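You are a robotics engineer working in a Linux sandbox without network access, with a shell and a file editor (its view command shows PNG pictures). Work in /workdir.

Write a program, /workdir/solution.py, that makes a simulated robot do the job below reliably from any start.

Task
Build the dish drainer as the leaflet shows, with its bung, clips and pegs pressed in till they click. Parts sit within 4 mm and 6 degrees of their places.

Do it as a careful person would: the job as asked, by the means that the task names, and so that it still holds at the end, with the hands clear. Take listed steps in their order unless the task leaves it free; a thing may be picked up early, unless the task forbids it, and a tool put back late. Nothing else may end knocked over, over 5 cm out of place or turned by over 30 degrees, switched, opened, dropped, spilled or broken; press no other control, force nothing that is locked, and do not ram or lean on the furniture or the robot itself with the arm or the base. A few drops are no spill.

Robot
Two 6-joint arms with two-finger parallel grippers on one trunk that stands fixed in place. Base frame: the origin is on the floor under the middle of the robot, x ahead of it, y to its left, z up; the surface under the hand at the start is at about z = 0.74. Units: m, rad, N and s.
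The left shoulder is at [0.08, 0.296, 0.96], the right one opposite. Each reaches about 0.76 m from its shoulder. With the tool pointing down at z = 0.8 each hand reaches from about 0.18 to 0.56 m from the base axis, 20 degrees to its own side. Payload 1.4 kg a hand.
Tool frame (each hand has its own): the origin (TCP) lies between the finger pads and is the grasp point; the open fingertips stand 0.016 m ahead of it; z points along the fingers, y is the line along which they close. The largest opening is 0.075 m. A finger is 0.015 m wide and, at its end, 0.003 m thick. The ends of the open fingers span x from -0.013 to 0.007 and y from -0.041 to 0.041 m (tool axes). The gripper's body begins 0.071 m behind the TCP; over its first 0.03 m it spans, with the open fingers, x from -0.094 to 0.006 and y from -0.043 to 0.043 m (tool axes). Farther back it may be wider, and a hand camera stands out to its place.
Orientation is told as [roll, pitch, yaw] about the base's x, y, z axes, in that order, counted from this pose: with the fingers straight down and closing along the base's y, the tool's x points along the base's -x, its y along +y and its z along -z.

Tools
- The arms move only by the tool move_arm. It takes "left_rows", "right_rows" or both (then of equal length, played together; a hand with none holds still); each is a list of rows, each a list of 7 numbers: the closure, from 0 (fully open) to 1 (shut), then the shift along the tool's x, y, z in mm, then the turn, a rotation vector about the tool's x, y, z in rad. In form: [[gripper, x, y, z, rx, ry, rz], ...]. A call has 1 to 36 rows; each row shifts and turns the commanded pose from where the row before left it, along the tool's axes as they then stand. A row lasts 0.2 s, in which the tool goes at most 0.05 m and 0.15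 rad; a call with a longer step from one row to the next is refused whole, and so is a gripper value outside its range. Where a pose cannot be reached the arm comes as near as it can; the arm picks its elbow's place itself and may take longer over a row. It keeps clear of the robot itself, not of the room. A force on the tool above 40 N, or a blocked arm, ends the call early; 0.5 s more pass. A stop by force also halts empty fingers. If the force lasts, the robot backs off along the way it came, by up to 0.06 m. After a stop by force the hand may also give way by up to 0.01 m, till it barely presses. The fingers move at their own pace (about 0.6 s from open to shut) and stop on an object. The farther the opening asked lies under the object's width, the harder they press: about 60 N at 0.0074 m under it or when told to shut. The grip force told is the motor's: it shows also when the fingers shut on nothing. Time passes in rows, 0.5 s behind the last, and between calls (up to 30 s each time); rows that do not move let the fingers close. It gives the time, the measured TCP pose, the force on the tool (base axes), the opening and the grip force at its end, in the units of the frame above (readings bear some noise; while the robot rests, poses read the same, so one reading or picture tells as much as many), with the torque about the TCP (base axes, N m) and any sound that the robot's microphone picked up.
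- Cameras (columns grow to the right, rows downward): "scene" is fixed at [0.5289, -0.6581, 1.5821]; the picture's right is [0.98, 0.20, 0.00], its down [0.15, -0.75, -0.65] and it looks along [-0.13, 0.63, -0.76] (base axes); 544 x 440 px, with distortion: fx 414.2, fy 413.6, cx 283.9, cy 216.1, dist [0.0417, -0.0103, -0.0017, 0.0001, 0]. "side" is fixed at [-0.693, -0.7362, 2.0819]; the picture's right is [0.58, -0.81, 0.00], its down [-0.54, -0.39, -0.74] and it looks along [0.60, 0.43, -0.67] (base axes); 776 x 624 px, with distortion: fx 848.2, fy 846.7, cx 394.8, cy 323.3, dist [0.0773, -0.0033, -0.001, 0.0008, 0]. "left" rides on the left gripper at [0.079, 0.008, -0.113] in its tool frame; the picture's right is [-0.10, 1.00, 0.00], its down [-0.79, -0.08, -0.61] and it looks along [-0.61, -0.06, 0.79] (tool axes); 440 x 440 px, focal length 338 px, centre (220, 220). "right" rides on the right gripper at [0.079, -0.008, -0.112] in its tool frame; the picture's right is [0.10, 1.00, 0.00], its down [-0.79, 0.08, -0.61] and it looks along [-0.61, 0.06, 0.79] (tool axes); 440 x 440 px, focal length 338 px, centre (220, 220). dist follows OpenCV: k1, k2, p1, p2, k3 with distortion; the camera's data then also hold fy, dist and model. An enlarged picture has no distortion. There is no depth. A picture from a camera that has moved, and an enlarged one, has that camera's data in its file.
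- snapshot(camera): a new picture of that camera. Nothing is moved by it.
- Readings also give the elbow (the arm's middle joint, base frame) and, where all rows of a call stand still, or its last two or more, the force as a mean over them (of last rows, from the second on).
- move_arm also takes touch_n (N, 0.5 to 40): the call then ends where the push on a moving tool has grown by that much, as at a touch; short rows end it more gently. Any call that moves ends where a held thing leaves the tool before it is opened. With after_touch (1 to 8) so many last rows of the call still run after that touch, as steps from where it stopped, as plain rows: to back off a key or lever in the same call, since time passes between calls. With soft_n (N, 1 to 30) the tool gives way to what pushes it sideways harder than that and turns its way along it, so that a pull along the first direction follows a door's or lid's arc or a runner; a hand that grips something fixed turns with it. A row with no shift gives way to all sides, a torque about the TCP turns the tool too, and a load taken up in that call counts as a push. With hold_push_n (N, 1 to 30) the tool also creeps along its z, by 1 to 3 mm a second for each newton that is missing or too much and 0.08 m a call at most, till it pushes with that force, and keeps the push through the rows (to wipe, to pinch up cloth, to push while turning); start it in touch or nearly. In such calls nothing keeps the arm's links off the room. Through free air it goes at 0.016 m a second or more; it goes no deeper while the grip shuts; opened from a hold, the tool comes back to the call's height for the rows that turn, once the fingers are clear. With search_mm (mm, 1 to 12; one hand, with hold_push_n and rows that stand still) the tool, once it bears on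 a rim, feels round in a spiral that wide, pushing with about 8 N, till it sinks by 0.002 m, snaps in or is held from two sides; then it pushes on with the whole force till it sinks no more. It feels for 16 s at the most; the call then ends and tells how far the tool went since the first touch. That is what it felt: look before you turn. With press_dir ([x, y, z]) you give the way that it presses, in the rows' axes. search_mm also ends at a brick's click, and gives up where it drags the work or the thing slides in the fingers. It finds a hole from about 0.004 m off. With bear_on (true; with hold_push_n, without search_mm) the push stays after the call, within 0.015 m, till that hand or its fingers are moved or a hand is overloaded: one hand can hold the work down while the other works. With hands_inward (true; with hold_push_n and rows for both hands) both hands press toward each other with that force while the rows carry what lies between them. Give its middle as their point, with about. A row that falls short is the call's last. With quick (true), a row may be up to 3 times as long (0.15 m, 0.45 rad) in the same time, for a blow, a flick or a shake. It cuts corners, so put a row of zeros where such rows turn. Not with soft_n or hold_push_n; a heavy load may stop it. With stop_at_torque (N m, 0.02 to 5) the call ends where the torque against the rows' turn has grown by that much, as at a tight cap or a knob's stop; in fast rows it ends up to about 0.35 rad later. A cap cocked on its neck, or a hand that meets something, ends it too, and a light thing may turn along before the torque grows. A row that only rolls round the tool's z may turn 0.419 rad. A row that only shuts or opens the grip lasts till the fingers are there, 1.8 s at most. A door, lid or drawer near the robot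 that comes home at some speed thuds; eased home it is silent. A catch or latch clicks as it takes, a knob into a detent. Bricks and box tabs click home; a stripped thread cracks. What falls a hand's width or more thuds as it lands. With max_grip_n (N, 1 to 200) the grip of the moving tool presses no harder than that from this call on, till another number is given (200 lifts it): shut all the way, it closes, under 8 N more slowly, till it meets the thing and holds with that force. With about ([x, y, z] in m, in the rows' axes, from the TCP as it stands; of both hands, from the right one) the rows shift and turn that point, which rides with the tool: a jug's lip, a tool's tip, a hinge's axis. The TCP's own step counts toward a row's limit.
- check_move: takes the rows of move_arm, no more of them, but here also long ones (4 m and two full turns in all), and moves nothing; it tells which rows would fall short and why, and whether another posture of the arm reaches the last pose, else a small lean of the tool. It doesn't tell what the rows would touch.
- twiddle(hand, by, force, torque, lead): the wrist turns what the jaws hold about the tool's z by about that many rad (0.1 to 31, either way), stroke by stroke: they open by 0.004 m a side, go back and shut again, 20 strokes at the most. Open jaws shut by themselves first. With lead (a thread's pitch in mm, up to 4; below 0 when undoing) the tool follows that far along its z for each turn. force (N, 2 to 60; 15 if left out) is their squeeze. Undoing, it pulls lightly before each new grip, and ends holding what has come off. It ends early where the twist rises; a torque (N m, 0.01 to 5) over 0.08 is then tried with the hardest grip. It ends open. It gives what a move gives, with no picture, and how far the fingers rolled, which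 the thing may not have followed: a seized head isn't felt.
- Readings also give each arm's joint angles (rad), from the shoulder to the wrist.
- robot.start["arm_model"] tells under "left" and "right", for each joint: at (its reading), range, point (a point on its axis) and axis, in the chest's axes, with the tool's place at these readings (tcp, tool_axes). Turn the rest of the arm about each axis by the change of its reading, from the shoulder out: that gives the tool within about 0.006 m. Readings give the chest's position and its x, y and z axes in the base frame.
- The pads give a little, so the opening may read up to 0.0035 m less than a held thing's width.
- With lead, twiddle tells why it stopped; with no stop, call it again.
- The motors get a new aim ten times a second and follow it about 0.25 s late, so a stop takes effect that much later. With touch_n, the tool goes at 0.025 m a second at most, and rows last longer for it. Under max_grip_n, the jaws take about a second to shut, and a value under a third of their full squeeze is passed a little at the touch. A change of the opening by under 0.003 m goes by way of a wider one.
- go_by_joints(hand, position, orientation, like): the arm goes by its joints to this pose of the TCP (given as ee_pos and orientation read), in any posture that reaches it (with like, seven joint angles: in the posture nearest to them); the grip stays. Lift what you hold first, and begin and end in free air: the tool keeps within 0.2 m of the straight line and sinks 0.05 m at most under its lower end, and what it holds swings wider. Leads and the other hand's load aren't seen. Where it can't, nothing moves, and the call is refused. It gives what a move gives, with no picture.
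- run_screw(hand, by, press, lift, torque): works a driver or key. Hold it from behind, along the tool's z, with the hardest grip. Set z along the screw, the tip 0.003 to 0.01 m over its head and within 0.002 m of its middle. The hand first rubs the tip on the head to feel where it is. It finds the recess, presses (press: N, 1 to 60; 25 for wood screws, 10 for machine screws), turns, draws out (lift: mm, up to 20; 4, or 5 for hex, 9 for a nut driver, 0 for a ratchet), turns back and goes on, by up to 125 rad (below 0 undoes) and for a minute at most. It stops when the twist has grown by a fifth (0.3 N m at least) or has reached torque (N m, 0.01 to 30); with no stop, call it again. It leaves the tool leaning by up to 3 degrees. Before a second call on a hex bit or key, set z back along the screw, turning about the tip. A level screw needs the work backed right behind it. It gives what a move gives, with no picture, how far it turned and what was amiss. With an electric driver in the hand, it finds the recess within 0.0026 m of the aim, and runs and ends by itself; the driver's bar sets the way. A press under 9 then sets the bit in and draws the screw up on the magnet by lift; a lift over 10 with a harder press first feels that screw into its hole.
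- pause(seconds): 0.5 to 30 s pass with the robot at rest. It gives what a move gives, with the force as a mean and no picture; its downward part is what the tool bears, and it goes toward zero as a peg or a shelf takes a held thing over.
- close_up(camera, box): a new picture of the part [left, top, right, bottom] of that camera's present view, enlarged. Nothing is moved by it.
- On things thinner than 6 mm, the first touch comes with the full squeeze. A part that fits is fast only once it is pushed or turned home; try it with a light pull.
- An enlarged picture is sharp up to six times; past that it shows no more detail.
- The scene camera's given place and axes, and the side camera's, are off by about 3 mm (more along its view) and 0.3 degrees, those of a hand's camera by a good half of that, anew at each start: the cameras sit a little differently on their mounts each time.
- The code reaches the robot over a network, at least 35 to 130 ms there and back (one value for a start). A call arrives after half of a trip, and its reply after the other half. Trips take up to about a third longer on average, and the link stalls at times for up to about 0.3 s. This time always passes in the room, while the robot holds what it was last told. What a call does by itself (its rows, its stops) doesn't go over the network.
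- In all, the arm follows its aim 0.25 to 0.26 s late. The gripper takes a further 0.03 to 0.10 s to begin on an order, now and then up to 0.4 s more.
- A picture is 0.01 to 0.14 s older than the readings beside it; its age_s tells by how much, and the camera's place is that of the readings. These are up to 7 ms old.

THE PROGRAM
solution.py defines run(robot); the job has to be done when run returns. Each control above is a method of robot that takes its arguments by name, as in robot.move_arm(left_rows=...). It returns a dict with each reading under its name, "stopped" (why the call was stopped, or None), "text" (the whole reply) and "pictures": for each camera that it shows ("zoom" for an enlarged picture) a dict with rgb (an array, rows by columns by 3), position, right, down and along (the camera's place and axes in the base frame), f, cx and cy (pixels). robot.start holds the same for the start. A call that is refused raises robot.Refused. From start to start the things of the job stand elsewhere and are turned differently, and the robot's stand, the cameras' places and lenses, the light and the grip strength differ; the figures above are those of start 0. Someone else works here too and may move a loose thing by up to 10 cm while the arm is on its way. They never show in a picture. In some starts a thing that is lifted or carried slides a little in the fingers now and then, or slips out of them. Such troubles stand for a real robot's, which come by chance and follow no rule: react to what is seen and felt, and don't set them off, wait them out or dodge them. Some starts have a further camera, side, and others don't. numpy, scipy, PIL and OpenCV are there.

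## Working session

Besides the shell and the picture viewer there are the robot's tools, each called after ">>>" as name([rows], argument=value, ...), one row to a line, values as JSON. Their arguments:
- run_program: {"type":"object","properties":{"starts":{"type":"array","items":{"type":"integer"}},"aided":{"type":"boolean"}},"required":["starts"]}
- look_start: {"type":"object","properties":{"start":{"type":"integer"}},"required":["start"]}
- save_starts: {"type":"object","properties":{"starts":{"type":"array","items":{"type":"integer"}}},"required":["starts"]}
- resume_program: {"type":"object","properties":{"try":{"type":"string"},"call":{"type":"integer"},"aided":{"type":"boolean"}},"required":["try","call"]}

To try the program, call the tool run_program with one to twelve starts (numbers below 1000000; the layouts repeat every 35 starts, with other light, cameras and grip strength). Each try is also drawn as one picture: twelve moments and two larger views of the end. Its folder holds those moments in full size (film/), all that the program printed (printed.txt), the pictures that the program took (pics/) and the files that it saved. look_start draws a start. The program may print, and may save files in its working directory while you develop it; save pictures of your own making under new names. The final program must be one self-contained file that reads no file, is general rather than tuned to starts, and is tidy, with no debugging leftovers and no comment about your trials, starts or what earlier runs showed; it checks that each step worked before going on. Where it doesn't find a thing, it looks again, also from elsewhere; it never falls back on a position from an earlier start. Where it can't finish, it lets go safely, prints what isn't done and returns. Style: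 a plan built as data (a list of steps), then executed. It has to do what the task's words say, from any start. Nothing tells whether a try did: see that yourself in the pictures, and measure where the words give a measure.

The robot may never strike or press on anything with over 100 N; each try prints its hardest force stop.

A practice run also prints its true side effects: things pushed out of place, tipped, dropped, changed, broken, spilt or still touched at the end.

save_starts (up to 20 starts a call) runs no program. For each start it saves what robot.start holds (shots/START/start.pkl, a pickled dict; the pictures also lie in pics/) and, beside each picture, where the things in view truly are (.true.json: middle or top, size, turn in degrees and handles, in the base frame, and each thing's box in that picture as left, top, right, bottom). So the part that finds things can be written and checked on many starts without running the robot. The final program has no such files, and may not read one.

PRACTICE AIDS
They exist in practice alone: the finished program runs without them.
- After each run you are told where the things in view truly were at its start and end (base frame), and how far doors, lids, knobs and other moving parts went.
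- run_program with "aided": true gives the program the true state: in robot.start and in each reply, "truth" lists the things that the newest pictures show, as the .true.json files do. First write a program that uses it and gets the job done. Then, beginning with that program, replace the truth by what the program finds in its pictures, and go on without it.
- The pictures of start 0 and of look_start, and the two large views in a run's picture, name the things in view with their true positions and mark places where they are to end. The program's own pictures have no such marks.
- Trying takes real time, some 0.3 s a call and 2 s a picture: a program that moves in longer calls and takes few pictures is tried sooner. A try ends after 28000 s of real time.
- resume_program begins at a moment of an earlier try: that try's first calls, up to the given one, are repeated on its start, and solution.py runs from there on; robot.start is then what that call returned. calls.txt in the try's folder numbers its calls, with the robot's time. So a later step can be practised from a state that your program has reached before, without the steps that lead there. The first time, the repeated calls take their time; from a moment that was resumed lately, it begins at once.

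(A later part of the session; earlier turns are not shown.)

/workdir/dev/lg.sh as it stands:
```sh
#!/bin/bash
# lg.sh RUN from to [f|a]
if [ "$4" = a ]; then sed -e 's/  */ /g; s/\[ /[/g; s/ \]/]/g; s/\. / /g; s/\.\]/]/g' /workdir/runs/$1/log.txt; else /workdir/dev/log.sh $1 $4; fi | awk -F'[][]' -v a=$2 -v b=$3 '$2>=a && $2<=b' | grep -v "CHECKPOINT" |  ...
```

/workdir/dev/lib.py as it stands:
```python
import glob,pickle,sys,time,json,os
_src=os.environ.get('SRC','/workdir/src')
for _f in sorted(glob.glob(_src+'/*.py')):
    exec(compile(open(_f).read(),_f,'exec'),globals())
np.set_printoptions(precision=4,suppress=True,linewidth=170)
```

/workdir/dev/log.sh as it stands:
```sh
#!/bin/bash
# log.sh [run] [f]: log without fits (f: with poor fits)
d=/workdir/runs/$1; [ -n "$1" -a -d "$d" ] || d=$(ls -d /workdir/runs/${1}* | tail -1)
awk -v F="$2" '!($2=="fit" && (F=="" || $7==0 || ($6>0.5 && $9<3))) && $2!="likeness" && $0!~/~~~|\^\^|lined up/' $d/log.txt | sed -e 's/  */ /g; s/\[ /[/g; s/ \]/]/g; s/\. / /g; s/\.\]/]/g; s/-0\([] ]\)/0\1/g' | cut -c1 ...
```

```bash
cd /workdir; dev/lg.sh 034_start3 185 215 a | cut -c1-220; ls runs/034_start3 runs/034_start3/film
```

```text
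[185] rest [-1.7 -1.3 19.4] [-7.8 1.4 -0]
[186] drawn [1.2 3.7 18.3] [-7.9 1.3 0.8]
[187] righted [0.8 3.2 12.2] [-0.6 0.2 0.6]
[188] down [-0.6 -0.5 -1.7] [-0.1 0.2 -0.1]
[190] fit 145 left tray0 0.77 235 sur 0.3 e0.30 [-0.3 0.1 -0.2] [0.1 0 -0.1]
[190] fit 146 left side0 0.69 500 sur 1.0 e0.39 [-0.1 -0.1 1.1] [-0 0.5 -0]
[191] fit 147 scene tray0 0.74 437 sur 0.4 e0.45 [-0 0.1 0] [-0 0 0]
[191] fit 148 scene side0 0.83 458 sur 2.3 e0.75 [-1.2 1.3 -0.2] [0 -0.2 -0]
[191] home? True 0.6 0.6 [-0.5 0.2 0.3] [0 0.2 0.1]
[194] fit 149 left tray0 0.00 0 sur 0.0 e0.00 [0 0 0] [0 0 0]
[194] fit 150 left side0 0.73 500 sur 0.4 e0.47 [-0.3 -0.6 0.9] [-0.2 -0 -0]
[195] fit 151 scene tray0 0.75 449 sur 0.1 e0.45 [-0 0 0] [0 0 -0]
[195] fit 152 scene side0 0.84 500 sur 0.4 e0.81 [-0.1 0.3 -0.3] [0.1 0.1 -0]
[195] left True 0.5 0.5 [-0.4 -0.1 0.3] [-0.1 0.1 -0]
[195] ===== side1 right cost 1.9 [30 0 75] lean 50 
[199] fit 153 right side1 0.86 500 sur 2.0 e0.51 [0.2 -1.6 0.7] [-0.2 -0.3 2]
[202] fit 154 right side1 0.52 500 sur 1.0 e0.29 [5.9 1.2 -2.6] [0.3 -0.3 0.3]
[202] fit 155 right side1 0.49 500 sur 3.8 e0.60 [-3 0.4 0.8] [-0.1 0.8 -2.4]
[202] at grip [0.9 1.7 0.9] [-0.6 0 0.1] short 0.0
[203] closed gap 7.7 51.6 [0.6 1.3 1] [-0.6 0 0]
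[205] fit 156 right side1 0.61 500 sur 0.6 e0.50 [-0.5 0.1 0.5] [0 0.1 -0.1]
[205] in hand [-0.5 -0 -0.4] [-0.1 -0.1 -0.1] gap 7.7
[207] fit 157 right tray0 0.06 277 sur 1.7 e0.30 [2.9 0.9 3.1] [0.3 -0.4 -0.1]
[207] fit 158 right side1 0.44 500 sur 1.2 e0.11 [-0.4 -0.2 0.5] [-0 0.3 0.1]
[207] fit 159 right side1 0.56 500 sur 2.9 e0.11 [2.9 -0.6 -1.2] [-0.2 -1.7 0.6]
[208] fit 160 scene tray0 0.06 500 sur 0.1 e0.06 [0 0 0] [0 0 0]
[208] fit 161 scene tray0 0.10 500 sur 2.8 e0.10 [5.6 -17.9 0.2] [0 -0 -1.8]
[208] fit 162 scene side1 0.25 500 sur 2.5 e0.12 [2.6 3.5 -1] [0.4 -0.7 0.2]
[208] fit 163 scene side1 0.25 500 sur 1.4 e0.12 [3.6 1.8 -2.9] [0.3 -0.6 0.1]
[209] fit 164 side tray0 0.02 500 sur 0.1 e0.02 [0 0 0] [-0 -0 0]
[209] fit 165 side tray0 0.06 500 sur 2.2 e0.05 [-5.8 -1.3 -0.4] [0.1 0 0.8]
[209] fit 166 side side1 0.22 500 sur 2.2 e0.09 [4.2 -0.8 -0.5] [0.3 -0.6 -0.4]
[209] fit 167 side side1 0.72 500 sur 7.6 e0.59 [5.2 -3.1 -33.7] [-0.4 -1 -0.1]
[209] TROUBLE the tray is not where it was
[211] fit 168 right holder0 0.00 0 sur 0.0 e0.00 [0 0 0] [0 0 0]
[211] fit 169 right side1 0.48 500 sur 1.7 e0.09 [1.4 -0.4 1.2] [-0.1 -0.9 0.2]
[211] fit 170 right side1 0.68 500 sur 3.8 e0.22 [1 -1 -7.6] [-0.1 -0.6 0.9]
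[212] fit 171 scene holder0 0.10 500 sur 0.2 e0.00 [-0 -0 0] [0 -0 -0]
[212] fit 172 scene holder0 0.12 500 sur 0.8 e0.02 [0.7 11.1 0.4] [-0 -0.1 3.9]
[212] fit 173 scene side1 0.21 500 sur 1.6 e0.07 [5.4 -0.9 0.1] [-0.1 -0.5 -0.1]
[212] fit 174 scene side1 0.21 500 sur 4.4 e0.08 [6.1 -2.3 18.9] [-0.2 -0.8 -0.1]
[213] fit 175 side holder0 0.09 500 sur 0.1 e0.02 [-0 0 -0] [-0 -0 0]
[213] fit 176 side holder0 0.17 500 sur 2.2 e0.02 [2.5 6.3 1.5] [-0.2 -0 1.9]
[213] fit 177 side side1 0.62 500 sur 7.2 e0.33 [10.1 -8.4 -14.2] [-0.2 -1.9 -1.2]
[213] fit 178 side side1 0.71 500 sur 5.0 e0.47 [7.8 -3.6 -24.1] [-0.2 -1.3 -0.8]
[215] >> ['stopped in row 5 (right hand): touch']
runs/034_start3:
calls.txt
cell.pkl
ck0062.pkl
ck0074.pkl
ck0083.pkl
ck0098.pkl
ck0112.pkl
ck0124.pkl
ck0146.pkl
ck0159.pkl
ck0177.pkl
ck0195.pkl
ck0209.pkl
ck0261.pkl
ck0310.pkl
ck0360.pkl
ck0407.pkl
ck0457.pkl
ck0508.pkl
ck0509.pkl
film
film.png
fits.pkl
log.txt
pics
printed.txt
solution.py
v

runs/034_start3/film:
00_0s.png
01_30s.png
02_57s.png
03_100s.png
04_128s.png
05_182s.png
06_226s.png
07_317s.png
08_379s.png
09_527s.png
10_621s.png
11_696s.png
```

```bash
cd /workdir; sed -n 192,216p runs/034_start3/calls.txt | cut -c1-260; cat dev/show.py; ls runs/034_start3/pics | sed -n 1,5p; cat runs/034_start3/printed.txt | tail -20 | cut -c1-200
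```

```text
192 273.5 s move_arm
193 276.1 s move_arm
194 276.2 s close_up
195 276.5 s close_up
196 282.3 s move_arm
197 283.7 s move_arm
198 290.7 s move_arm
199 290.8 s close_up
200 293.1 s move_arm
201 294.7 s move_arm
202 294.8 s snapshot
203 297.0 s move_arm
204 299.2 s move_arm
205 299.2 s snapshot
206 306.5 s move_arm
207 306.6 s snapshot
208 307.0 s close_up
209 307.9 s close_up
210 316.7 s move_arm
211 316.8 s snapshot
212 317.5 s close_up
213 318.5 s close_up
214 329.6 s move_arm
215 331.1 s move_arm
216 331.9 s go_by_joints
"""show.py RUN cols scale n n n : overlays of logged fits"""
from lib import *
from models import draw,save
from PIL import Image
import lib
def rundir(r): return '/workdir/runs/'+r if r and os.path.isdir('/workdir/runs/'+r) else sorted(glob.glob('/workdir/runs/%s*'%(r if r!='last' else '')))[-1]
def load(d): return {f['n']:f for f in pickle.load(open(d+'/fits.pkl','rb'))}
def viewof(d,f): return View(np.array(Image.open(d+'/v/%04d.png'%f['view'])).astype(np.float32),f['f'],f['centre'],f['camplace'])
def others(f): return [(FINGERS[l] if l in(-1,1) else lib.__dict__.get(l,POSTS),p) for l,p in f['others'] if l is not None]
if __name__=='__main__':
    d=rundir(sys.argv[1]); F=load(d); ims=[]; sc=float(sys.argv[3])
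    for n in sys.argv[4:]:
        f=F[int(n.rstrip('r'))]; v=viewof(d,f); sh=KINDS[f['kind']].shape
        img=cv2.resize((255*(v.image/255)**.75).astype('uint8'),None,fx=sc,fy=sc,interpolation=cv2.INTER_AREA if sc<1 else cv2.INTER_CUBIC)
        if not n.endswith('r'): draw(v,[(sh,f['place'])]+others(f),img=img,scale=sc,most=700)
        cv2.putText(img,'%s %s %.2f'%(n,f['tag'],f['score']),(4,14),0,.45,(255,255,0)); ims.append(img)
    save(ims,int(sys.argv[2]))
000_left.json
000_left.png
000_right.json
000_right.png
000_scene.json
```

```bash
cd /workdir; cat src/f_arm.py src/h_space.py; cat dev/devrun.py
```

```text
# ---------------------------------------------------------------- cameras and arms

class Trouble(Exception):
    """A step has not gone as planned."""


class Link:
    """Calls the robot, and keeps track of what its microphone tells about the catches."""

    def __init__(self, robot):
        self.robot, self.start = robot, robot.start
        self.clicked, self.catches, self.popped_at = False, 0, None  # the last catch; how many hold; the hands when one gave

    def __call__(self, control, **arguments):
        try:
            reply = getattr(self.robot, control)(**arguments)
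        except self.robot.Refused as refusal:
            raise Trouble("%s was refused: %s" % (control, refusal)) from None
        for sound in re.findall("snap|click|pop", reply["text"].partition("heard:")[2]):
            self.clicked = sound != "pop"
            self.catches += 1 if self.clicked else -1
            self.popped_at = self.popped_at if self.clicked else np.array([reply[name + "_ee_pos"] for name in HANDS])
        return reply


class Camera(Frame):
    FINEST = 3.5 / MM  # pixels to the metre; the shapes are not known any finer

    def __init__(self, robot, name, belief, hand=None, tool=np.eye(4)):
        self.robot, self.name, self.lens = robot, name, View.of(robot.start["pictures"][name])
        doubt = spread(np.array([2, 2, 3]), 0.2) if hand else spread(np.array([3, 3, 5]), 0.3)
        super().__init__(belief, hand, inverse(tool) @ self.lens.place, doubt)

    def shoot(self, points):
        """A picture enlarged to hold these points, or None if they are out of sight."""
        lens, own = self.lens, apply(inverse(self.place), points)
        own = own[own[:, 2] > 0.02]
        if not len(own):
            return None
        spots = lens.project(own)
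        low, high = np.maximum(spots.min(0) - 6, 0), np.minimum(spots.max(0) + 6, lens.size)
        if (high - low).min() < 8:
            return None
        share = min(1, max(*((high - low) / lens.size), 1 / 6, lens.f / np.median(own[:, 2]) / self.FINEST))
        if share > 0.9:
            picture = self.robot("snapshot", camera=self.name)["pictures"][self.name]
        else:
            corner = np.clip((low + high - share * lens.size) / 2, 0, (1 - share) * lens.size)
            part = np.r_[corner, corner + share * lens.size].astype(int).tolist()
            picture = self.robot("close_up", camera=self.name, box=part)["pictures"]["zoom"]
        view = View.of(picture)
        view.place = self.place
        return view


class Arm:
    """Moves one arm. Postures are motor angles; the aim runs ahead of them by the joints' friction."""

    OPEN = 0.075
    TRAIL = np.array([0.25, 0.45, 0.3, 0.3, 0.17, 0.27]) * DEG
    RUN_UP = 1.0 * DEG
    GIVE = 1 / np.array([80, 80, 80, 10, 10, 10])  # rad per N m

    def __init__(self, robot, name, belief):
        self.robot, self.name, self.side = robot, name, 1 if name == "left" else -1
        self.kinematics = kinematics = Kinematics(robot.start["arm_model"][name], pose(robot.start["chest position"]))
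        self.reply, self.closure, self.held, self.grip = robot.start, 0.0, None, None
        self.aim, self.dropped = self.reading, False
        self.goal = kinematics.solve(self.aim)
        self.way, self.trail, self.bias = np.zeros(6), self.TRAIL.copy(), np.zeros(6)
        self.hand = Hand(belief, kinematics, self.goal)
        self.camera = Camera(robot, name, belief, self.hand, self.aim)
        shoulder, elbow, knuckle, wrist = kinematics.skeleton(kinematics.links(kinematics.zero)) / MM
        bump = elbow + 50 * unit(np.cross(knuckle - elbow, kinematics.axes[2]))
        motor = wrist + 75 * kinematics.axes[4] * np.sign(kinematics.axes[4] @ (wrist - shoulder))
        self.limbs = [(link, Shape([bar(*ends, "robot") for ends in bars], 15)) for link, bars in (
            (1, [(shoulder, elbow, 45)]), (2, [(elbow, knuckle, 42), (bump, knuckle, 45)]),
            (3, [(knuckle, wrist, 45), (wrist, motor, 38)]))]

    @property
    def reading(self):
        turn = Rotation.from_euler("xyz", self.reply[self.name + "_orientation"]).as_matrix()
        return pose(self.reply[self.name + "_ee_pos"], turn @ FINGERS_DOWN)

    @property
    def gap(self):
        return self.reply[self.name + "_finger_gap"]

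    @property
    def empty(self):
        """Whether the fingers have shut on less than the part that they are believed to hold."""
        return self.gap < min(self.grip.width - 4.5 * MM, 3 * MM) or self.dropped

    @property
    def force(self):
        return np.array(self.reply.get(self.name + "_mean force", self.reply[self.name + "_force"]))

    @staticmethod
    def gripper(tool, gap):
        return [(FINGERS[side], tool @ pose(Y * side * gap / 2)) for side in (-1, 1)] + [(PALM, tool), (HAND_CAMERA, tool)]

    def body(self, q, gap):
        """Shapes and true poses at one posture or several: fingers, palm, camera, upper arm, forearm, wrist."""
        links = [self.hand.stand @ link for link in self.kinematics.links(self.hand.true_joints(q))]
        return self.gripper(links[-1] @ self.kinematics.tool, gap) + [(shape, links[i]) for i, shape in self.limbs]

    def leeway(self, postures, gap, within):
        """How near the gripper comes to the robot's own body as the robot reckons it, from the motors' angles."""
        links = self.kinematics.links(postures)
        tools = links[-1] @ self.kinematics.tool
        if tools[:, 0, 3].min() > 0.36:
            return np.full(len(postures), within)
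        points = np.vstack([apply(place, shape.skin[::int(0.02 / shape.grain)]) for shape, place in self.gripper(np.eye(4), gap)])
        pairs = (BEAM, tools, 0), (POSTS, tools, 0), (self.limbs[0][1], inverse(links[1]) @ tools, 5 * MM)
        return np.min([shape.distance(apply(places, points).reshape(-1, 3), within + spare).reshape(len(tools), -1).min(1) - spare
                       for shape, places, spare in pairs], 0)

    def play(self, aims, kept, **options):
        """Send the arm through these aims. Gives False if it was stopped on the way."""
        for first in range(0, len(aims), 36):
            part = [self.aim, *aims[first:first + 36]]
            rows = [[self.closure, *(d[:3] / MM), *d[3:]] for d in map(difference, part, part[1:])]
            self.reply = self.robot("move_arm", **{self.name + "_rows": np.round(rows, 7).tolist()}, **options)
            self.hand.moved(self.kinematics.solve(self.reading), kept)
            self.aim = part[-1]
            self.dropped |= "left the" in str(self.reply["stopped"])
            if self.reply["stopped"] or "short" in self.reply["text"]:
                self.anchor()
                return False
        return True

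    def anchor(self):
        """After a stop the robot's aim is known only roughly: set it anew, where the hand is."""
        position, orientation, joints = (self.reply[self.name + key] for key in ("_ee_pos", "_orientation", "_joint angles"))
        self.aim = self.reading
        with suppress(Trouble):
            self.reply = self.robot("go_by_joints", hand=self.name, position=position, orientation=orientation, like=joints)
        self.hand.moved(self.kinematics.solve(self.reading), 0.8)
        self.goal, self.way = self.hand.q, np.zeros(6)

    def follow(self, postures, pace=0.035, kept=0.4, learn=0.2, **options):
        """Go through these postures, `pace` metres a row at most, gently at both ends."""
        corners = [self.goal, *postures]
        fine = np.vstack([np.linspace(a, b, int(abs(b - a).max() / (0.1 * DEG)) + 2) for a, b in zip(corners, corners[1:])])
        ways = [self.way]
        for step in np.diff(fine, axis=0):
            ways.append(np.clip(ways[-1] + step / (0.15 * DEG), -1, 1))
        aims = self.kinematics.forward(fine + np.array(ways) * self.trail + self.bias)
        aims[0] = self.aim
        effort = np.r_[0, np.cumsum(np.maximum(distance(aims[1:], aims[:-1]), angle(aims[1:], aims[:-1]) * 0.3))]
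        ends = np.cumsum([int(abs(b - a).max() / (0.1 * DEG)) + 2 for a, b in zip(corners, corners[1:])]) - 1
        bends = [effort[i] for i, a, b, c in zip(ends, corners, corners[1:], corners[2:]) if unit(b - a) @ unit(c - b) < 0.8]
        marks = []
        for begin, end in zip([0, *bends], [*bends, effort[-1]]):
            mark = begin
            while mark < end or not marks:
                mark = min(end, mark + min(pace, 6 * MM + mark - begin, 1.5 * MM + (end - mark) / 2))
                marks.append(mark)
        self.way, self.goal = ways[-1], fine[-1]
        arrived = self.play(aims[np.r_[np.searchsorted(effort, marks[:-1]), -1].astype(int)], kept, **options)
        if arrived and learn:
            short = np.clip(self.goal - self.hand.q, -DEG, DEG)
            self.trail = np.clip(self.trail + 0.12 * short * self.way, 0, DEG)
            self.bias += learn * short
        return arrived

    def straight(self, start, end):
        """The postures along a straight way between two true poses, as far as the arm reaches."""
        count = int(max(distance(start, end) / (6 * MM), angle(start, end) / (2 * DEG))) + 2
        postures, room = self.hand.joints_for(np.array([blend(start, end, s) for s in np.linspace(0, 1, count)]))
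        return postures[np.minimum.accumulate(room) > 0.015]

    def shift(self, step, **options):
        """Go straight on by a step in the base's axes, as far as the arm reaches."""
        start = self.hand.pose_at(self.goal)
        postures = self.straight(start, shifted(start, step))
        return len(postures) < 2 or self.follow(postures[1:] + self.goal - postures[0], **options)

    def glide(self, place, **options):
        postures = self.straight(self.hand.pose_at(self.goal), place)
        return len(postures) < 2 or self.follow(postures[1:], **options)

    def settle(self, place, along):
        """Come to a true pose with every joint already moving as it will for going on `along` a direction."""
        postures = self.straight(place, shifted(place, -along * 7 * MM))
        if not len(postures):
            raise Trouble("out of reach")
        way = np.where(postures[0] - postures[-1] < -0.02 * DEG, -1, 1)
        run_up = postures[0] - way * np.maximum(abs(postures[0] - postures[-1]), self.RUN_UP * np.array([0.6, 1, 1, 1, 0.6, 1]))
        return self.follow([run_up, postures[0]], kept=0.8, learn=0.35)

    def push(self, force, place=None, rows=3):
        """Aim beyond the goal, or a new one, by as much as makes the soft joints press with a force (base axes)."""
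        if place is not None:
            goal = self.hand.joints_for(place)[0]
            self.way, self.goal = np.clip(self.way + (goal - self.goal) / (0.15 * DEG), -1, 1), goal
        torque = self.kinematics.jacobian(self.goal)[:3].T @ (force @ self.hand.pose_at(self.goal)[:3, :3])
        ends = np.array([self.kinematics.solve(self.aim), self.goal + self.way * self.trail + self.bias + torque * self.GIVE])
        tools = self.kinematics.forward(ends)
        rows = max(rows, int(max(distance(*tools) / 0.02, angle(*tools) / 0.08)) + 1)
        return self.play(self.kinematics.forward(np.linspace(*ends, rows + 1)[1:]), 0.9)

    def set_gap(self, gap, **options):
        self.closure = float(np.clip(1 - gap / self.OPEN, 0, 1))
        self.play([self.aim] * 3, 0.98, **options)

# ---------------------------------------------------------------- keeping clear

class Space:
    """What one arm has to keep clear of."""

    SPARE = np.array([0, 0, 4, 4, 0, 5, 5]) * MM  # beyond the fingers' clearance, for each piece of Arm.body
    TRANSIT = 22 * MM

    def __init__(self, cell, arm, ignoring=(), also=(), least=2 * MM):
        self.arm, self.floor, self.least, self.random = arm, cell.table.place[2, 3], least, cell.random
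        self.mishaps = [tool for unlucky, tool in cell.mishaps if unlucky is arm]
        other = cell.other(arm)
        scene = [(t.shape, t.place) for t in cell.things if t not in ignoring and t is not arm.held] + [*cell.room, *also]
        scene += other.body(other.hand.q, other.gap) if other not in ignoring else []
        points = np.vstack([apply(place, shape.skin) for shape, place in scene])
        self.points = np.asfortranarray(points[np.argsort(points[:, 1])])

    def gaps(self, shape, places, within, tips=0.0):
        """How near a shape comes to anything, at each of its poses."""
        corners = apply(places, shape.corners)
        lows, highs = corners.min(1), corners.max(1)
        out = np.minimum(within, (lows[:, 2] - self.floor + tips) * (1 + 2 * (tips > 0)))
        low, high = lows.min(0) - within, highs.max(0) + within
        strip = self.points[slice(*np.searchsorted(self.points[:, 1], [low[1], high[1]]))]
        near = np.asfortranarray(strip[boxed(strip, low, high)])
        for i, place in enumerate(places if len(near) else ()):
            mine = near[boxed(near, lows[i] - within, highs[i] + within)]
            if len(mine):
                out[i] = min(out[i], shape.distance((mine - place[:3, 3]) @ place[:3, :3], within).min())
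        return out

    def clearance(self, postures, gap, within, load=None, least=-1.0, tips=0.0):
        """The same for the whole arm and a load (shape, pose in the tool's axes); gives up once under `least`."""
        body = self.arm.body(postures, gap)
        pieces = [(shape, places, spare) for (shape, places), spare in zip(body, self.SPARE)]
        del pieces[4]
        if load:
            pieces.insert(0, (load[0], body[2][1] @ load[1], 0))
        out = np.full(len(postures), within)
        for shape, places, spare in pieces:
            out = np.minimum(out, self.gaps(shape, places, within + spare, tips * (shape in FINGERS.values())) - spare)
            if (out < least).any():
                return out
        return np.minimum(out, self.arm.leeway(postures, gap, within))

    def upward(self, q, gap, load, height):
        """Postures from this one straight up, till the hand and its load are so high over the table."""
        tool = self.arm.hand.pose_at(q)
        lowest = min(tool[2, 3] - 0.016, *(apply(tool @ load[1], load[0].corners)[:, 2] if load else [9]))
        postures = self.arm.straight(tool, shifted(tool, Z * max(0, self.floor + height - lowest)))[::3]
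        if len(postures) < 2:
            return [q]
        postures = postures + q - postures[0]
        clear = self.clearance(postures, gap, self.TRANSIT, load)
        return list(postures[np.minimum.accumulate(clear >= clear[0] - MM)])

    def route(self, goal, gap, load=None):
        """Postures that lead the arm from where it is to a goal: up, across and down."""
        tried = []
        for height in (0.115, 0.19, 0.25):
            up, down = self.upward(self.arm.goal, gap, load, height), self.upward(goal, gap, load, height)[::-1]
            margin, across = self.across(up[-1], down[0], gap, load, patience=80 * len(tried))
            tried.append((margin, up[1:] + across + down[1:]))
            if margin > -2 * MM:
                break
        margin, way = max(tried, key=lambda t: t[0])
        if margin < -10 * MM:
            raise Trouble("no free way for the %s arm" % self.arm.name)
        return way

    def across(self, start, goal, gap, load, patience):
        """Postures from one to another, rising as far as needed, and by how much they keep their distance."""
        kinematics = self.arm.kinematics
        ends = self.clearance(np.array([start, goal]), gap, self.TRANSIT, load)

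        def raised(q, share):
            return q + share * np.array([0, 0.1 - q[1], 1.7 - q[2], 1.25 - q[3], np.pi / 2 - q[4], 0])

        def worst(way):
            legs = []
            for a, b in zip(way, way[1:]):
                tools = kinematics.forward(np.array([a, b]))
                count = (distance(*tools) + 0.12 * angle(*tools) + 0.1 * abs(b - a).max()) / (15 * MM)
                legs.append(np.linspace(a, b, int(count) + 2)[1:])
            postures = np.vstack(legs)
            tools = kinematics.forward(postures)
            need = np.full(len(tools), self.TRANSIT - MM)
            for end, clear in zip(kinematics.forward(np.array([start, goal])), ends):
                need = np.minimum(need, clear - 2 * MM + 0.15 * distance(tools, end))
            return (self.clearance(postures, gap, self.TRANSIT, load, need - 12 * MM) - need).min()

        shares = sorted(itertools.product((0, 0.2, 0.45, 0.7, 1), repeat=2), key=lambda s: sum(s) + max(s))
        tried = []
        for a, b in shares:
            way = [start, raised(start, a), raised(goal, b), goal]
            tried.append((worst(way), way[1:]))
            if tried[-1][0] >= 0:
                break
        margin, way = max(tried, key=lambda t: t[0])
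        for _ in range(patience):
            if margin > -MM:
                break
            stops = way[:2] + self.random.normal(0, 0.25, (2, 6)) * self.random.uniform(0, 1, (2, 1)) ** 2
            changed = worst([start, *stops, goal]) if kinematics.room(stops).min() > 0.1 else -1
            if changed > margin:
                margin, way = changed, [*stops, goal]
        return margin, way
import lib
from lib import *
from models import draw
import traceback,io
from PIL import Image
G=lib.__dict__
STATE=dict(n=0,calls=0,truth={},fits=[],verb=True)
def tag(thing): return thing.kind.name.replace(' ','_')+str(STATE['cell'].stock[thing.kind.name].index(thing))
def say(*a): print('[%d]'%STATE['calls'],*a,file=STATE['log'],flush=True)
G['say']=say; G['tag']=tag; G['print']=say
def tw(d): return '%s %s'%((d[:3]*1e3).round(1),(d[3:]/DEG).round(1))
G['tw']=tw
class Spy:
    def __init__(s,robot): s._r=robot; s.start=robot.start; s.Refused=robot.Refused
    def __getattr__(s,name):
        f=getattr(s._r,name)
        def call(**k):
            r=f(**k); STATE['calls']+=1
            if r.get('truth'): STATE['truth']=r['truth']
            if name=='move_arm':
                odd=[l for l in r['text'].split('\n') if l and not l.startswith(('left_','right_','chest','clock','stops so far')) and 'joints allow' not in l]
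                if odd: say('   >>',[o.replace('the force on the tool changed by as much as was asked; the commanded pose now lies on the row\'s line, as far along as the tool got','touch') for o in odd])
            return r
        return call
_fit=Cell.fit
def fit(self,camera,view,thing,*a,**k):
    rel,cov=self.belief.doubt(thing,camera); f=_fit(self,camera,view,thing,*a,**k); STATE['n']+=1; n=STATE['n']
    d=difference(rel,f.place)
    say('  fit',n,camera.name,tag(thing),'%.2f'%f.score,f.count,'sur %.1f'%f.surprise,'e%.2f'%f.ends,tw(d))
    oth=[(s.__dict__.setdefault('label',None),p) for s,p in self.backdrop(camera,thing)]
    if not hasattr(view,'id'):
        view.id='%s/v/%04d.jpg'%(os.getcwd(),n); view.id='v/%04d.png'%n; Image.fromarray(np.clip(view.image,0,255).astype('uint8')).save(view.id,compress_level=1); view.id=n
    STATE['fits'].append(dict(n=n,call=STATE['calls'],view=view.id,f=view.f,centre=view.centre,cam=camera.name,camplace=camera.place,kind=thing.kind.name,tag=tag(thing),rel=rel,cov=cov,place=f.place,score=f.score,others=oth,held=isinstance(thing.parent,Hand),fitted=thing.fitted))
    return f
Cell.fit=fit
_like=Cell.likeness
def like(self,*a):
    r=_like(self,*a); say('     likeness %.2f'%r); return r
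Cell.likeness=like
for _k,_v in list(G.items()):
    if isinstance(_v,Shape): _v.label=_k
for _s in (-1,1): FINGERS[_s].label=_s
class P(pickle.Pickler):
    def persistent_id(s,o):
        if isinstance(o,Spy): return ('robot',0)
        if isinstance(o,Kind): return ('kind',o.name)
        if isinstance(o,Shape) and getattr(o,'label',None) is not None: return ('shape',o.label)
class U(pickle.Unpickler):
    def persistent_load(s,i):
        return STATE.get('robot') if i[0]=='robot' else KINDS[i[1]] if i[0]=='kind' else FINGERS[i[1]] if i[1] in (-1,1) else G.get(i[1],POSTS)
def checkpoint(cell,note=''):
    P(open('ck%04d.pkl'%STATE['calls'],'wb')).dump((cell,STATE['n'])); say('CHECKPOINT',note)
G['checkpoint']=checkpoint
def restore(run,call):
    d='/workdir/runs/'+run if os.path.isdir('/workdir/runs/'+run) else sorted(glob.glob('/workdir/runs/%s*'%run))[-1]
    cell,STATE['n']=U(open(d+'/ck%04d.pkl'%call,'rb')).load(); STATE['calls']=call; STATE['cell']=cell
    for g in cell.stock.values():
        for t in g: t.shape=t.kind.shape; t.__dict__.setdefault('pinned',True)
    for a in cell.arms: a.__dict__.setdefault('adrift',False); a.__dict__.setdefault('dropped',False)
    if not hasattr(cell,'robot'):
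        cell.robot=Link(STATE['robot']) if STATE.get('robot') else None
        for o in cell.arms+cell.cameras+[a.camera for a in cell.arms]: o.robot=cell.robot
        for t in cell.stock['peg']:
            if t.parent is cell.holder: t.reset(cell.holder,at_mm(min(HOLDER_PEGS,key=lambda x:abs(x*MM-t.local[0,3])),-70,11),spread(.5,.5))
    if 'beam' not in cell.stock:
        cell.beam=Thing(cell.belief,KINDS['beam']); cell.beam.loosen(spread(.5,.03)); cell.beam.known=True; cell.stock['beam']=[cell.beam]; cell.mishaps=[]; cell.attempt=None; cell.room[0]=(POSTS,np.eye(4))
        if STATE.get('robot'): cell.look(cell.cameras[0],[cell.beam])
        elif 'start' in run:
            v=View.of(pickle.load(open('/workdir/shots/%s/start.pkl'%run.split('start')[1],'rb'))['pictures']['scene']); cam=cell.cameras[0]
            f=_fit(cell,cam,v,cell.beam,spread(np.array([7,3,.5]),.1)); cell.belief.learn(cell.beam,cam,f.place,f.information,f.gradient)
    for a,b in zip(getattr(cell,'plan',()),leaflet()): a.seat=b.seat; a.__dict__.setdefault('stand',None)
    cell.__dict__.setdefault('faults',[])
    for s in getattr(cell,'plan',()): s.__dict__.setdefault('sunk',None)
    if cell.robot is not None and not hasattr(cell.robot,'catches'): cell.robot.catches=sum(bool(s.clicks and s.thing) for s in getattr(cell,'plan',())); cell.robot.popped_at=None
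    return cell
def report(cell):
    for t in cell.things:
        say(tag(t),(t.middle*1e3).round(1),'yaw %.1f'%(heading(t.place)/DEG),'tilt %.1f'%(np.arccos(min(1,t.place[2,2]))/DEG))
    say('missing',[tag(t) for g in cell.stock.values() for t in g if not t.known])
def plan(cell):
    if not hasattr(cell,'plan'): cell.plan=leaflet()
    return cell.plan
def wrap(body=None,resume=None):
    if body is None: return lambda b: wrap(b,resume)
    def run(robot):
        os.makedirs('v',exist_ok=True); STATE['log']=open('log.txt','w'); t0=time.time()
        STATE['robot']=Spy(robot)
        cell=STATE['cell']=restore(*resume) if resume else Cell(STATE['robot'])
        try: body(cell)
        except Exception: traceback.print_exc(-2,file=STATE['log']); print(traceback.format_exc().split('\n')[-2])
        pickle.dump(STATE['fits'],open('fits.pkl','wb'))
        pickle.dump(dict(things=[(t.kind.name,t.place) for t in cell.things],room=[p for s,p in cell.room],
            hands=[(a.hand.errors,a.hand.foot.local) for a in cell.arms]),open('cell.pkl','wb'))
        checkpoint(cell,'end')
        say('real time %.0f cpu %.0f'%(time.time()-t0,time.process_time()))
    return run
def truths(*names,zmin=0):
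    T=STATE['truth']; T=T.get('things',[]) if isinstance(T,dict) else T
    return ' '.join('%s%s/%s'%(t['name'].split()[-1][0],np.round(np.array(t['centre'])*1e3).astype(int).tolist(),t['tilt']) for t in T if any(n in t['name'] for n in names) and t['centre'][2]>zmin).replace(', ',',')
def job(cell,fresh=True):
    PL=plan(cell)
    try:
        if fresh: survey(cell)
        build(cell,PL)
    except Trouble as e: say('GAVE UP',e); checkpoint(cell,'gave up')
    withdraw(cell)
    say('UNDONE',[s.part for s in PL if not s.thing],cell.faults)
```

```bash
cd /workdir/dev; python show.py 034_start3 3 0.9 151r 153r 155r 156r 157r 160r 164r 167r 171r; ls ../pics/m.png
```

```text
../pics/m.png
```

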